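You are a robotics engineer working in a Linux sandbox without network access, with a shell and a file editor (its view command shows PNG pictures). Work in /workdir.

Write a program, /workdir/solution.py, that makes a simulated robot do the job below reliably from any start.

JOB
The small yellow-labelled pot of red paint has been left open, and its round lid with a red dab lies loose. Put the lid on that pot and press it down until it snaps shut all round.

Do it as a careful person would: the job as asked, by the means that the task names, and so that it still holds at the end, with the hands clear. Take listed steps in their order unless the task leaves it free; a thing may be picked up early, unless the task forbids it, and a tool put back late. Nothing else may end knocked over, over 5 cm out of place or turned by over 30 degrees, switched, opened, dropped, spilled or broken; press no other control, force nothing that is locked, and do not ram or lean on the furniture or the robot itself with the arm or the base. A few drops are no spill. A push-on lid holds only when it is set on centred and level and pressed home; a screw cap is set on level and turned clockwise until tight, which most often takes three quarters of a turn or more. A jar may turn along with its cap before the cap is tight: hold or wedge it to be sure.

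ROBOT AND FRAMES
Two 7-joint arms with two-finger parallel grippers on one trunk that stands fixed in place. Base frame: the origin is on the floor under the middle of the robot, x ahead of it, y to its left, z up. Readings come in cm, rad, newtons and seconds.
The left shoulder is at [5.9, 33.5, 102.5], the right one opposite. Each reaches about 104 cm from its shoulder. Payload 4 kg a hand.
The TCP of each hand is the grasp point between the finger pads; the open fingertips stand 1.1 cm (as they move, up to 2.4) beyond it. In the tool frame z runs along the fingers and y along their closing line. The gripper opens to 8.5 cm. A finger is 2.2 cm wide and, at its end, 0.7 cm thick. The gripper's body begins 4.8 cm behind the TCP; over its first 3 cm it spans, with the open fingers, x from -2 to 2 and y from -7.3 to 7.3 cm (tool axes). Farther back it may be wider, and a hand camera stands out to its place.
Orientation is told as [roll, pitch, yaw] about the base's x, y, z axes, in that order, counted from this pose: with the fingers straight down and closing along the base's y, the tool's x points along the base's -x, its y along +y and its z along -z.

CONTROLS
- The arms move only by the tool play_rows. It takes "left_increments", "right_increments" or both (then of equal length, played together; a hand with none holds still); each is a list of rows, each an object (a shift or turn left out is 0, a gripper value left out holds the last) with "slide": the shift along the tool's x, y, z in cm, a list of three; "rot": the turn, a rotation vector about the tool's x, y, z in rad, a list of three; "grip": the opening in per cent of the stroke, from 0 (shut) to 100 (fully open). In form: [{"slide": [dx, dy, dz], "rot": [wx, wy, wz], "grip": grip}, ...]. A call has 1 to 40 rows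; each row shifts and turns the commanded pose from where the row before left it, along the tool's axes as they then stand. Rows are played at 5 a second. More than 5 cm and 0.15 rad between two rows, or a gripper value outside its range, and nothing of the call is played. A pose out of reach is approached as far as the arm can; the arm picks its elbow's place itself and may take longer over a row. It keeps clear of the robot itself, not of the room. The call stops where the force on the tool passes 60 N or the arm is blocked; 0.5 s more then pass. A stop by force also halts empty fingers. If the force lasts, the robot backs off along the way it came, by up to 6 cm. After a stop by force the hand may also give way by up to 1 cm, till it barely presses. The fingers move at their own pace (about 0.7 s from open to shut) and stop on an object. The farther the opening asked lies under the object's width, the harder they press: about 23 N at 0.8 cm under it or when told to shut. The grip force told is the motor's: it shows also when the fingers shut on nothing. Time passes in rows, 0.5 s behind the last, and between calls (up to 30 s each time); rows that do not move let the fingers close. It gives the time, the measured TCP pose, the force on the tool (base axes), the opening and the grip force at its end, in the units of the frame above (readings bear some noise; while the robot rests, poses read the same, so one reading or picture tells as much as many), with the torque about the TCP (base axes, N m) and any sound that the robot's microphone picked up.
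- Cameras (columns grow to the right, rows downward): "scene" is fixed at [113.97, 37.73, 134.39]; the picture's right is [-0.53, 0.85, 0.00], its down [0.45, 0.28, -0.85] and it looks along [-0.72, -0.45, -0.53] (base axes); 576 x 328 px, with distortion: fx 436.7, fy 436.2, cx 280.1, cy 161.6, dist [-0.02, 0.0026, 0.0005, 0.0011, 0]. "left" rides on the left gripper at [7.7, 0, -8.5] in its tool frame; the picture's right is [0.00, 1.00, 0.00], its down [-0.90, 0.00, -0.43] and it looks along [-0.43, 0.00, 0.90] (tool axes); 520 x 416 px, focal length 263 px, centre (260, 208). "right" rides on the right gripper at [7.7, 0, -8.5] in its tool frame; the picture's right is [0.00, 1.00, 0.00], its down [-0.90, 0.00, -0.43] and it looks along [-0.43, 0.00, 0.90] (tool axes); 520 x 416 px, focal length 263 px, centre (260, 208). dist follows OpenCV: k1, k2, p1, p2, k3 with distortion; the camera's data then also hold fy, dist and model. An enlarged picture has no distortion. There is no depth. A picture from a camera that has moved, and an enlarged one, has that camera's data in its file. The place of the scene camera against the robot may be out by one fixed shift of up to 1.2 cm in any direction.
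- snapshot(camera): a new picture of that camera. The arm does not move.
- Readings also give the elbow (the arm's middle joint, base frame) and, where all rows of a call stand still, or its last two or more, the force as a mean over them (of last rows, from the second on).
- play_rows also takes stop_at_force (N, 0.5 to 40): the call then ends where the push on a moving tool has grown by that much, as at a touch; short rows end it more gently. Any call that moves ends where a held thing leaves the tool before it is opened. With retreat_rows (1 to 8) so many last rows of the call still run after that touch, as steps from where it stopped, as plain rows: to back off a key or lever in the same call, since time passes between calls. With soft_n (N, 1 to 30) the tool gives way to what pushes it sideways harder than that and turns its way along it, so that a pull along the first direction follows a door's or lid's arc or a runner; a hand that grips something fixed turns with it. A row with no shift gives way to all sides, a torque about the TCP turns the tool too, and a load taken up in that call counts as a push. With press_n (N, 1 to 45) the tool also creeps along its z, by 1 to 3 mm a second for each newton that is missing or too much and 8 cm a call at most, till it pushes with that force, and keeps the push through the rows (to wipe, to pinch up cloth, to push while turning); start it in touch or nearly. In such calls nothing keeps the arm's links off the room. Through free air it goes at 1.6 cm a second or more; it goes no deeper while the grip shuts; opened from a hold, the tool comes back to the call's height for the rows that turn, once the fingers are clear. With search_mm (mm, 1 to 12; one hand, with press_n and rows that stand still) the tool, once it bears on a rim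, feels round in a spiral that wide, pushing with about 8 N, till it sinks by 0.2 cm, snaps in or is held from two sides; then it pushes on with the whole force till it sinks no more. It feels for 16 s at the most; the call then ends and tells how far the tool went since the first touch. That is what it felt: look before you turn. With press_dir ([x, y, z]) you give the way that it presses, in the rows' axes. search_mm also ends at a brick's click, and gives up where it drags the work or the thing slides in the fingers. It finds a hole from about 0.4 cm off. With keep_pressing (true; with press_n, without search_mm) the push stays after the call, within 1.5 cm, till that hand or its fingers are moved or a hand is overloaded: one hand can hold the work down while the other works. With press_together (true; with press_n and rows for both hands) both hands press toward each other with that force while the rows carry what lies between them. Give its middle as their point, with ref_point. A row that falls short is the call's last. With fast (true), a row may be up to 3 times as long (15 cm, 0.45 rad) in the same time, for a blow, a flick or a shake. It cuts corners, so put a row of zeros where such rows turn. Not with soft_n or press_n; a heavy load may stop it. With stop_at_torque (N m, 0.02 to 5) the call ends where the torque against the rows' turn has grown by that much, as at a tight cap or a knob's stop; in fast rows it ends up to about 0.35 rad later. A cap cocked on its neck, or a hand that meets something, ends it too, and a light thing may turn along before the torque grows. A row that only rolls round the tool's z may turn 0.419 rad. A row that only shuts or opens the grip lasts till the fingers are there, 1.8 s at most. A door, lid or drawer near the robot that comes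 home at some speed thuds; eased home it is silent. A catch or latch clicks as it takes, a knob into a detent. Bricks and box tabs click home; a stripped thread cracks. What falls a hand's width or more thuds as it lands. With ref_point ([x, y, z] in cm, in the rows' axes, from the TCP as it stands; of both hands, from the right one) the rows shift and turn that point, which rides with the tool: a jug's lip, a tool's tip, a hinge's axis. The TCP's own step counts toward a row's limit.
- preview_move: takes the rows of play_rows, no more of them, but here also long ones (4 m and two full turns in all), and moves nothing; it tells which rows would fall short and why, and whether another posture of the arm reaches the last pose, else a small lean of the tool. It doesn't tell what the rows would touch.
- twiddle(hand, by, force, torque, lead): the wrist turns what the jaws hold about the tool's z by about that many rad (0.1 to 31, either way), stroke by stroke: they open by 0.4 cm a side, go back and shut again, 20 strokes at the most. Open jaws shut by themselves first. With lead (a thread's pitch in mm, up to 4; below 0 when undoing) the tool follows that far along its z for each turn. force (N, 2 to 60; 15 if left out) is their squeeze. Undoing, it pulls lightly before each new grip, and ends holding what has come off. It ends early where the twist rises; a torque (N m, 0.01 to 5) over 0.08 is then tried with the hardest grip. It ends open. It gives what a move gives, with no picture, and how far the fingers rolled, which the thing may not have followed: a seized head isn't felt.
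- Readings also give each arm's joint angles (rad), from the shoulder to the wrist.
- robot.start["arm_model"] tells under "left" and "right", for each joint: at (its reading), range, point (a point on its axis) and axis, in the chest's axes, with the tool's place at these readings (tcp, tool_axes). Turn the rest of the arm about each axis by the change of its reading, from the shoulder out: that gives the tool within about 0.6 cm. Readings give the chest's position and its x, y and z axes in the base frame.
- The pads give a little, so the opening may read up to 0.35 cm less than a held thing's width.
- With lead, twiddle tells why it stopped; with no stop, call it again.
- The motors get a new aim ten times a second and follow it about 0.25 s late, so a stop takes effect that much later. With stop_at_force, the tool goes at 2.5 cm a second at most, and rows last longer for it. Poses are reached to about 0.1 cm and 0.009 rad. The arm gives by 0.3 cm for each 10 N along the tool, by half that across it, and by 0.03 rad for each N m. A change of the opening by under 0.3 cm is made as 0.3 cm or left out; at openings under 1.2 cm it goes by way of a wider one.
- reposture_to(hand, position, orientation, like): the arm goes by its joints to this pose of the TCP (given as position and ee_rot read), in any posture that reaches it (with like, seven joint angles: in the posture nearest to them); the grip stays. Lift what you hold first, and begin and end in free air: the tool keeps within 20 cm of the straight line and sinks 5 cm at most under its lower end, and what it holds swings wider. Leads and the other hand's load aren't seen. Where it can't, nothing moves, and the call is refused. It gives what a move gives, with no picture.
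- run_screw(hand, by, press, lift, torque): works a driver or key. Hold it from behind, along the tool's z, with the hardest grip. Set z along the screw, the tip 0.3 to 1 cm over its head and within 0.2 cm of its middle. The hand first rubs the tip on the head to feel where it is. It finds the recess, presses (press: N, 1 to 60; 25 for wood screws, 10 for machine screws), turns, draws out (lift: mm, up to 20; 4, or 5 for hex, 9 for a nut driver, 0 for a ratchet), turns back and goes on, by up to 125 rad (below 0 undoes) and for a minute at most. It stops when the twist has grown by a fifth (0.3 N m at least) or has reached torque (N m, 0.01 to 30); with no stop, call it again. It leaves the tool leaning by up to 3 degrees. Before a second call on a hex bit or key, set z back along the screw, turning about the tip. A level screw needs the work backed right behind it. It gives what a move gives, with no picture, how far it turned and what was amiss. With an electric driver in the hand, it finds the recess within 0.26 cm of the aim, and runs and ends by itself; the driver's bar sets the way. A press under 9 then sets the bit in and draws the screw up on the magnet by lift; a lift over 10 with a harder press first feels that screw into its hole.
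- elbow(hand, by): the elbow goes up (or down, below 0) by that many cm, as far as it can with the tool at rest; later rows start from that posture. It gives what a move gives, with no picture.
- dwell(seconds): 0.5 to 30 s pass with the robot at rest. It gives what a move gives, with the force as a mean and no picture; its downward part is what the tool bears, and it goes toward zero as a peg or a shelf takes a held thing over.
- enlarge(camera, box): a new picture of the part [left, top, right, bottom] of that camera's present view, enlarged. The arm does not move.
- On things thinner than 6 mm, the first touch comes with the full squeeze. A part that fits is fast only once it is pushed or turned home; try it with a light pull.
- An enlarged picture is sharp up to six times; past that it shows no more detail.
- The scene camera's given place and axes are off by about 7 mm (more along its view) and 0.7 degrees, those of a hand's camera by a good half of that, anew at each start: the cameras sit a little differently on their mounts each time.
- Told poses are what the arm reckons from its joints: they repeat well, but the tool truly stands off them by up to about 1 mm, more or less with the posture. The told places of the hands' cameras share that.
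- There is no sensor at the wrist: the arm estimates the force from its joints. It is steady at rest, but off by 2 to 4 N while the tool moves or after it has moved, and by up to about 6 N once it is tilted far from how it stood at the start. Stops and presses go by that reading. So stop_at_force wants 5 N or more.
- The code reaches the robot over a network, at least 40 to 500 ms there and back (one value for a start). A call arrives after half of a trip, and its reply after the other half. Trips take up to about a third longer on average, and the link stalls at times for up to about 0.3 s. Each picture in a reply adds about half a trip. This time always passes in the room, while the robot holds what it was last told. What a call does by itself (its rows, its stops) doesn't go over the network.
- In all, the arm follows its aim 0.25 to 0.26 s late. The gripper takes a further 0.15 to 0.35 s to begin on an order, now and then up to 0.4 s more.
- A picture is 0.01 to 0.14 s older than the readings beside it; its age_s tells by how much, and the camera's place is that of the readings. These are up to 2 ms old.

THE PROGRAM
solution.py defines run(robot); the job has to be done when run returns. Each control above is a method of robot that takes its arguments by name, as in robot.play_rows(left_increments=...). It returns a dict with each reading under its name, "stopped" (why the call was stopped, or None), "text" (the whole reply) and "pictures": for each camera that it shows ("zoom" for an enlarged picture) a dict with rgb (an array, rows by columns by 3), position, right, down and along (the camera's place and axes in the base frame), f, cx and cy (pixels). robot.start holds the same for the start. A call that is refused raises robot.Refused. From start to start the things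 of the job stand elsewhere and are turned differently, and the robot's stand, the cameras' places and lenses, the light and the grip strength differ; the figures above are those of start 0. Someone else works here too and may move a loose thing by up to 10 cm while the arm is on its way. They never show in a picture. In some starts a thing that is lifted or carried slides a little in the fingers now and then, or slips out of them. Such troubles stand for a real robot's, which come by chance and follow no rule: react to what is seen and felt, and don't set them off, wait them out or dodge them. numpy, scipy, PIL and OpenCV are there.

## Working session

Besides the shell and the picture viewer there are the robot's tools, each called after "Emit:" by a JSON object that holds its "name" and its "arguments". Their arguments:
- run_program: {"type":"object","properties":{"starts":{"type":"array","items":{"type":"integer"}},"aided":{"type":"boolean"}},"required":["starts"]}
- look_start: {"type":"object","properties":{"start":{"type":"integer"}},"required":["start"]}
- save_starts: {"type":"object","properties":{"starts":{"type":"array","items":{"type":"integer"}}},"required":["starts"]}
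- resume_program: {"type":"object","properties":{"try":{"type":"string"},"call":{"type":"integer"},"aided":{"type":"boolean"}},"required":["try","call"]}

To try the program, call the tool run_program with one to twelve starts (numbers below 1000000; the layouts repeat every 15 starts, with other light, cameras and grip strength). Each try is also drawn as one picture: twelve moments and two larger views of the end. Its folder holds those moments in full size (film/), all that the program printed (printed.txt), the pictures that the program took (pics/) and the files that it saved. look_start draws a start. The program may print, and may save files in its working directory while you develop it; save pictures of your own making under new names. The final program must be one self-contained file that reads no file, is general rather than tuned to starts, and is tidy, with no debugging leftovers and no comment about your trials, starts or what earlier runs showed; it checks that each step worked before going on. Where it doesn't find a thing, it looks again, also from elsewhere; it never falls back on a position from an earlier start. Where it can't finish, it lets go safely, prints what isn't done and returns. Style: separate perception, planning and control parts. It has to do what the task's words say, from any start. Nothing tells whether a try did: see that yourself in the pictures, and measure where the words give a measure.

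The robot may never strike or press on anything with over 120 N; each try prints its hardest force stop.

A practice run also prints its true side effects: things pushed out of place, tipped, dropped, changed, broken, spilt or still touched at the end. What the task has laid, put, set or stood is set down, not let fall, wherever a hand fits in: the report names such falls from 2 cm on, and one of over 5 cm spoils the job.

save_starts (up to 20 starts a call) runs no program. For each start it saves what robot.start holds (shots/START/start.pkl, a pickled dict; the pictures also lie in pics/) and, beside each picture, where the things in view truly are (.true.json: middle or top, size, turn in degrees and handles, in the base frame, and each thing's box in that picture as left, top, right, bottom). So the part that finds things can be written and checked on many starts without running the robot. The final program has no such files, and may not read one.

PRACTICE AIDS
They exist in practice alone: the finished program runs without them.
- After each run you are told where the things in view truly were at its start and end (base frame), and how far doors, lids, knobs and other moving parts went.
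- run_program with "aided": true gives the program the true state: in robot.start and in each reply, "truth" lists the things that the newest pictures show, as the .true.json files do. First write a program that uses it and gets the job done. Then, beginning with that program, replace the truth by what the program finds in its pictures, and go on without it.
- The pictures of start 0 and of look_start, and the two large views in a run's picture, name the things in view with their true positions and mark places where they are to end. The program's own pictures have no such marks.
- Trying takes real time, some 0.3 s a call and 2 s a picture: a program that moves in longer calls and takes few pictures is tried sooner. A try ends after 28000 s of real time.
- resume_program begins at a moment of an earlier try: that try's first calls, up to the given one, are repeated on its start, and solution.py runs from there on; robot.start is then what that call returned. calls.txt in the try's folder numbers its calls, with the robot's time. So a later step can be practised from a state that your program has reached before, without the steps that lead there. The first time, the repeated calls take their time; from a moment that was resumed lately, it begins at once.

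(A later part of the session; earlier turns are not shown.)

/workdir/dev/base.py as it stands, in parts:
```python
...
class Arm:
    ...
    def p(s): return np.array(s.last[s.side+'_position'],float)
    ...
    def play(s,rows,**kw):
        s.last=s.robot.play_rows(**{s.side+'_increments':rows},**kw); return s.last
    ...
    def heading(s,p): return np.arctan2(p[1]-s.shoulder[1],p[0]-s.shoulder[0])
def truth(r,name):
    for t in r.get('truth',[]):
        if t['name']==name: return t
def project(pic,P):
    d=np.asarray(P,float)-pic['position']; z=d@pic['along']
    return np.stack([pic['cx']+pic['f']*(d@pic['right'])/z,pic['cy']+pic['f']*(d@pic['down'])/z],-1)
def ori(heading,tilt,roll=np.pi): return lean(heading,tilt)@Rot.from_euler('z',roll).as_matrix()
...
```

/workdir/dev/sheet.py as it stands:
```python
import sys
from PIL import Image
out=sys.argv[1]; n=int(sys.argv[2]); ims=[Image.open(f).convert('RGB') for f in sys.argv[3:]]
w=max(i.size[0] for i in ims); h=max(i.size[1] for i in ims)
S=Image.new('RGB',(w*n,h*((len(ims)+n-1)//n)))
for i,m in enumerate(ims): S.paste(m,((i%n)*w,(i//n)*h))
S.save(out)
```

Emit:
{"name": "run_program", "arguments": {"starts": [0], "aided": true}}

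```text
start 0: the program ran to its end; ended at 78 s after 53 calls; force stops 0; side effects: none; picture: runs/005_start0/film.png
truly, at the start (base frame, cm): red paint pot middle [76.5, -7.2, 80.0], turned -111.0 degrees; gift tag middle [73.8, -36.5, 80.8], turned -82.0 degrees; folded apron middle [74.0, -33.6, 79.0], turned -90.0 degrees; plywood board middle [73.3, -32.9, 76.5], turned -93.0 degrees; red paint pot lid middle [72.0, 7.0, 76.4], turned -90.0 degrees
truly, at the end (base frame, cm): red paint pot middle [76.5, -7.2, 80.0], turned -111.0 degrees; red paint pot lid middle [72.0, 7.0, 76.4], turned -90.0 degrees; folded apron middle [74.0, -33.6, 79.0], turned -90.0 degrees; plywood board middle [73.3, -32.9, 76.5], turned -93.0 degrees; flowered beaker middle [94.7, -23.3, 81.1], turned -65.0 degrees; gift tag middle [73.8, -36.5, 80.8], turned -82.0 degrees; white paint brush middle [97.6, -22.7, 85.9], turned -78.0 degrees; flowered beaker middle [94.7, -33.8, 81.1], turned -69.0 degrees; small water tub middle [111.7, -11.8, 85.5], turned -76.0 degrees
 0.001 -0.001] 2 [-0.8, -2.0, -1.2] 7.8
err [-0.01  0.    0.06] [ 0.003  0.001 -0.001] 2 [-0.7, -2.0, -1.4] 9.2
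err [-0.01  0.    0.06] [ 0.003  0.001 -0.001] 2 [-0.8, -1.9, -1.2] 10.6
err [-0.01  0.    0.06] [ 0.003  0.001 -0.001] 2 [-0.8, -2.0, -1.2] 12.0
small steps
err [-0.01 -0.07  0.04] [ 0.003  0.001 -0.001] 2 [-1.2, -1.8, -1.4] 13.5
err [ 0.03 -0.02  0.05] [ 0.003  0.001 -0.001] 2 [-1.7, -2.2, -0.9] 14.9
err [-0.01 -0.03  0.06] [ 0.003  0.001 -0.001] 2 [-1.6, -2.1, -1.1] 16.3
err [ 0.04 -0.04  0.03] [ 0.003  0.001 -0.001] 2 [-1.4, -1.2, -0.5] 17.8
err [-0.01 -0.04  0.05] [ 0.003  0.001 -0.001] 2 [-1.4, -1.3, -0.8] 19.2
err [-0.06 -0.04  0.04] [ 0.003  0.001 -0.001] 2 [-1.5, -1.2, -0.7] 20.6
err [ 0.04 -0.05  0.02] [ 0.003  0.001 -0.001] 2 [-1.1, -1.5, -0.4] 22.0
err [ 0.04 -0.05  0.08] [ 0.003  0.001 -0.001] 2 [-1.0, -1.2, -0.2] 23.5
err [ 0.04 -0.05  0.01] [ 0.003  0.001 -0.001] 2 [-1.0, -1.2, -0.3] 24.9
err [ 0.04 -0.04  0.05] [ 0.003  0.001 -0.001] 2 [-1.0, -1.5, -0.6] 26.3
err [ 0.03 -0.05 -0.02] [ 0.003  0.001 -0.001] 2 [-1.0, -1.5, -0.7] 27.8
err [ 0.04 -0.04  0.08] [ 0.003  0.001 -0.001] 2 [-1.2, -1.3, -0.8] 29.2
big steps
err [ 0.01 -0.02  0.07] [ 0.003  0.001 -0.001] 2 [0.6, 0.4, 1.0] 30.8
err [-0.02 -0.03  0.03] [ 0.003  0.001 -0.001] 2 [-0.7, -1.9, 1.1] 32.4
err [-0.01 -0.07  0.06] [ 0.003  0.001 -0.001] 2 [0.5, -0.2, -0.5] 34.1
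err [ 0.   -0.06  0.04] [ 0.003  0.001 -0.001] 2 [-1.2, -1.9, 0.3] 35.7
err [-0.02 -0.06  0.06] [ 0.003  0.001 -0.001] 2 [0.5, -1.2, 0.7] 37.3
err [-0.05 -0.12  0.03] [ 0.003  0.001 -0.001] 2 [-0.1, -0.3, 1.0] 38.9
err [-0.06 -0.07  0.08] [ 0.003  0.001 -0.001] 2 [1.0, -1.1, 1.0] 40.6
err [-0.03 -0.04  0.05] [ 0.003  0.001 -0.001] 2 [0.3, -0.7, 0.9] 42.2
err [-0.03 -0.06 -0.13] [ 0.003  0.001 -0.001] 0 [-1.5, -0.9, 1.0] 44.0
err [-0.03 -0.04 -0.01] [ 0.003  0.001 -0.001] 0 [-1.5, -0.6, 0.7] 45.8
err [-0.04 -0.03  0.06] [ 0.003  0.001 -0.001] 2 [0.2, -0.4, 2.8] 47.2
err [ 0.   -0.03 -0.1 ] [ 0.003  0.001 -0.001] 0 [-0.1, -0.5, 1.0] 49.0
err [ 0.   -0.03  0.02] [ 0.003  0.001 -0.001] 0 [-0.1, -0.5, 1.0] 50.8
err [-0.02 -0.05  0.04] [ 0.003  0.001 -0.001] 2 [-0.2, -0.2, 0.8] 52.3
err [ 0.   -0.05 -0.02] [ 0.003  0.001 -0.001] 0 [-0.4, 0.2, -0.3] 54.0
err [ 0.01 -0.03  0.05] [ 0.003  0.001 -0.001] 0 [-0.1, 0.3, -0.5] 55.8
err [ 0.01 -0.04  0.02] [ 0.003  0.001 -0.001] 2 [-0.4, -1.6, 0.7] 57.3
err [ 0.   -0.02  0.03] [ 0.003  0.001 -0.001] 2 [0.6, -1.3, -0.5] 58.9
100 8.51
95 8.12
90 7.72
82 7.0
60 5.12
30 2.51
0 0.0
```

```bash
cd /workdir; head -4 runs/005_start0/printed.txt; python3 dev/sheet.py /tmp/s.png 3 $(ls runs/005_start0/pics/*zoom.png | sed -n '1p;4p;5p;7p;8p;9p'); cat $(ls runs/005_start0/pics/*zoom.json | sed -n '1p;8p;9p')
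```

```text
err [-0.01  0.01 -0.04] [ 0.002 -0.002 -0.008] 0 [-1.4, -1.3, 0.2] 3.1
err [0.01 0.07 0.05] [ 0.004  0.003 -0.002] 0 [-0.7, -1.8, -1.2] 6.3
['stopped', 'text', 'clock', 'left_position', 'left_ee_rot', 'left_force', 'left_torque', 'left_finger_gap', 'left_finger_force', 'left_joint angles', 'left_elbow', 'right_position', 'right_ee_rot', 'right_force', 'right_torque', 'right_finger_gap', 'right_finger_force', 'right_joint angles', 'right_elbow', "right joints allow a turn about the tool's z of", 'chest position', 'chest axes', 'truth', 'pictures']
err [-0.01  0.    0.07] [ 0.003  0.001 -0.001] 2 [-0.8, -2.0, -1.2] 7.8
{"position": [73.55, -6.06, 100.94], "right": [0.3493, -0.9371, -0.003], "down": [-0.937, -0.3493, -0.0054], "along": [0.004, 0.0047, -1.0], "f": 487.7, "cx": 260.0, "cy": 33.4, "age_s": 0.121}{"position": [73.55, -6.06, 100.94], "right": [0.3492, -0.9371, -0.003], "down": [-0.9371, -0.3492, -0.0054], "along": [0.004, 0.0047, -1.0], "f": 1365.6, "cx": 884.0, "cy": -62.4, "age_s": 0.091}{"position": [73.55, -6.06, 100.94], "right": [0.3492, -0.9371, -0.0029], "down": [-0.9371, -0.3492, -0.0054], "along": [0.004, 0.0047, -1.0], "f": 1365.6, "cx": -364.0, "cy": -62.4, "age_s": 0.093}
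```

View /tmp/s.png

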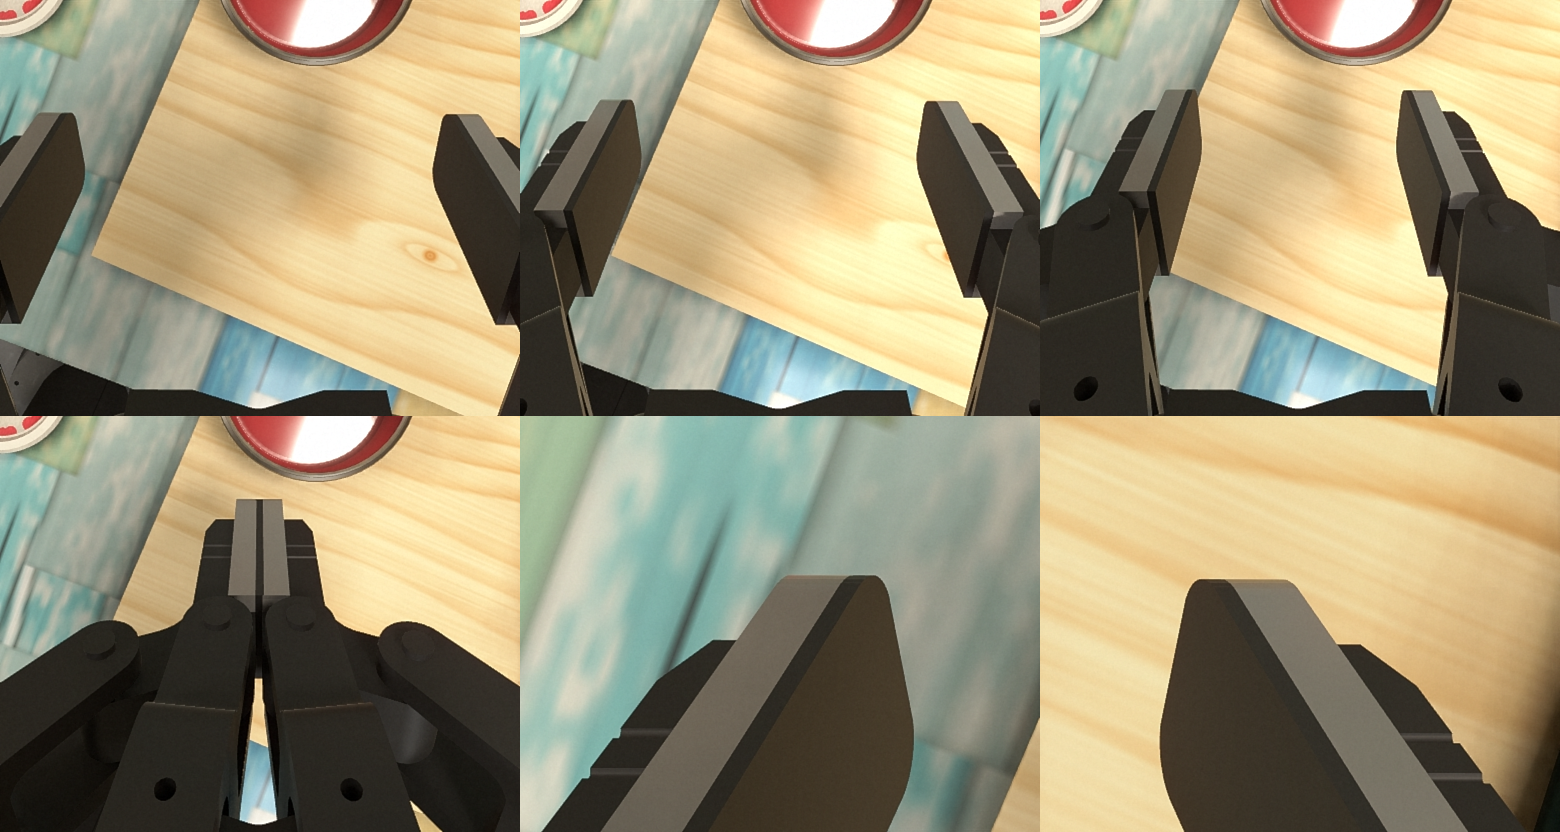

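```bash
cd /workdir; python3 - <<'EOF'
import pickle,json
K={}
for i in range(15):
    d=pickle.load(open(f'shots/{i}/start.pkl','rb'))
    K[i]=d['right_position'][:2]
open('dev/keys.py','w').write('KEYS=%r\n'%K)
EOF
cat dev/base.py dev/keys.py > solution.py; cat >> solution.py <<'EOF'
LID,POT='red paint pot lid','red paint pot'
class Arm2(Arm):
    def __init__(s,robot,side):
        super().__init__(robot,side); s.cp,s.cR=s.p,s.R
    def go(s,p,R=None,step=4.0,settle=2,grip=None,**kw):
        R=s.cR if R is None else R
        rows=s.rows(p,R,step,p0=s.cp,Ra=s.cR)+[{}]*settle
        if grip is not None: rows[0]['grip']=grip
        r=s.play(rows,**kw); s.cp,s.cR=np.array(p,float),R
        if r['stopped'] or np.linalg.norm(s.p-s.cp)>0.2:
            print('  off',np.round(s.p-s.cp,2),(r['stopped'] or '')[:70]); s.cp=s.p
        return r
    def need(s,p,lim=71.5):
        h=s.heading(p)
        for t in np.arange(0.3,1.2,0.01):
            if np.linalg.norm(p-30.95*ori(h,t)[:,2]-s.shoulder)<lim: break
        return t
def run(robot):
    idx=min(KEYS,key=lambda i:np.linalg.norm(np.array(KEYS[i])-robot.start['right_position'][:2]))
    data=[]; T={}
    a=Arm2(robot,'right'); b=Arm2(robot,'left')
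    def upd(r):
        for n in (LID,POT):
            t=truth(r,n)
            if t: T[n]=t
    def keep(tag,r):
        upd(r); pic=list(r['pictures'].values())[0]
        data.append(dict(tag=tag,pic=pic,truth=dict(T),p=a.p,R=a.R,gap=a.last['right_finger_gap']))
    def zoom(tag,c,rad=4.6):
        r=robot.snapshot(camera='right'); keep(tag+'_wide',r); pic=r['pictures']['right']
        u,v=project(pic,c); hh=rad*pic['f']/((c-pic['position'])@pic['along']); hw=hh*1.25
        u=np.clip(u,hw,520-hw); v=np.clip(v,hh,416-hh)
        keep(tag,robot.enlarge(camera='right',box=[int(u-hw),int(v-hh),int(u+hw),int(v+hh)]))
    def top(n): return np.array(T[n]['centre'][:2]+[T[n]['foot_top_z'][1]])
    def state(tag): upd(a.last); print(tag,'tcp',a.p,'gap',a.last['right_finger_gap'],a.last['right_finger_force'],'lid',T[LID]['centre'],T[LID]['tilt'],T[LID]['foot_top_z'],'pot',T[POT]['centre'],[l for l in a.last['text'].split('\n') if 'heard' in l])
    try:
        upd(robot.start)
        b.go(np.array([42,38,106.]),settle=0)
        a.go(np.array([52,-18,104.]),ori(0.2,0.25,np.pi/2),settle=0)
        a.go(np.array([60,-8,102.]),ori(0.4,0.55))
        keep('survey',robot.snapshot(camera='right'))
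        print(idx,T)
        lid,pot=top(LID),top(POT)
        th=max(a.need(lid+[0,0,10]),a.need(pot+[0,0,5])); print('tilt',th)
        def frame(c):
            h=a.heading(c); return ori(h,th),np.array([np.cos(h),np.sin(h),0])
        def tcp(corner,R,reach): return corner-R@np.array([-1.1,0,reach])
        R,fw=frame(lid)
        a.go(tcp(lid+[0,0,8]-2*fw,R,1.6),R); upd(a.last); lid=top(LID)
        zoom('lid',lid)
        keep('fingers',robot.enlarge(camera='right',box=[125,200,395,416]))
        lid=top(LID); R,fw=frame(lid)
        corner=lid-[0,0,0.8]-0.5/np.tan(2*th)*fw
        a.go(tcp(corner+[0,0,2],R,1.6),R); zoom('lid_low',lid)
        a.go(a.cp-[0,0,1.2],settle=0)
        a.go(a.cp-[0,0,2.0],step=0.2,settle=0,stop_at_force=6); 
        print('touch drop',th,round(a.p[2]-76,2),'model',round(1.1*np.cos(th)+1.1*np.sin(th),2),a.last['right_force'])
        a.go(a.cp+[0,0,0.55*np.cos(th)+0.1])
        a.play([{'grip':65},{},{}]); state('closed')
        a.go(a.cp+[0,0,8.5]); state('lifted'); zoom('held',top(LID))
        pot=top(POT); R2,fw=frame(pot)
        off=a.R.T@(top(LID)-[0,0,0.8]-a.p)
        a.go(pot+[0,0,1.8]-8*fw-R2@off,R2); state('beside'); zoom('pot',top(POT)); zoom('held2',top(LID))
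        pot=top(POT)
        mag=[0.15,0.25,0.35,0.5][idx%4]; d=[fw,-fw,np.cross([0,0,1],fw)][idx%3]*mag; print('offset',mag,'+x -x y'.split()[idx%3])
        a.go(pot+d+[0,0,1.8]-R2@off,R2,settle=0); a.go(a.cp-[0,0,1.0]); state('hover'); zoom('hover',top(LID))
        a.go(a.cp-[0,0,2.0],step=0.15,settle=0,stop_at_force=6); state('down')
        a.play([{'grip':100},{},{}]); state('open')
        a.go(a.cp+[0,0,4]); state('up'); zoom('set',top(LID))
        lid=top(LID); R3=ori(a.heading(lid),a.need(lid+[0,0,5]))
        a.go(tcp(lid+[0,0,2],R3,2.4),R3,grip=0)
        a.go(a.cp-[0,0,3.0],step=0.2,settle=0,stop_at_force=6); state('touch'); 
        t3=a.need(lid+[0,0,5]); print('touch drop shut',t3,round(a.p[2]-top(LID)[2],2),'model',round(2.4*np.cos(t3)+1.1*np.sin(t3),2))
        for f in (10,15,20,25):
            a.play([{}]*5,press_n=f,press_dir=(R3.T@[0,0,-1.]).tolist()); state('press %d %s'%(f,a.last['right_force']))
        a.cp=a.p
        a.go(a.cp+[0,0,3],settle=0); a.go(a.cp+[0,0,1],grip=100,settle=5); state('end'); zoom('shut',top(LID))
    finally:
        pickle.dump(data,open('data.pkl','wb'))
EOF
```

```text
(no output)
```

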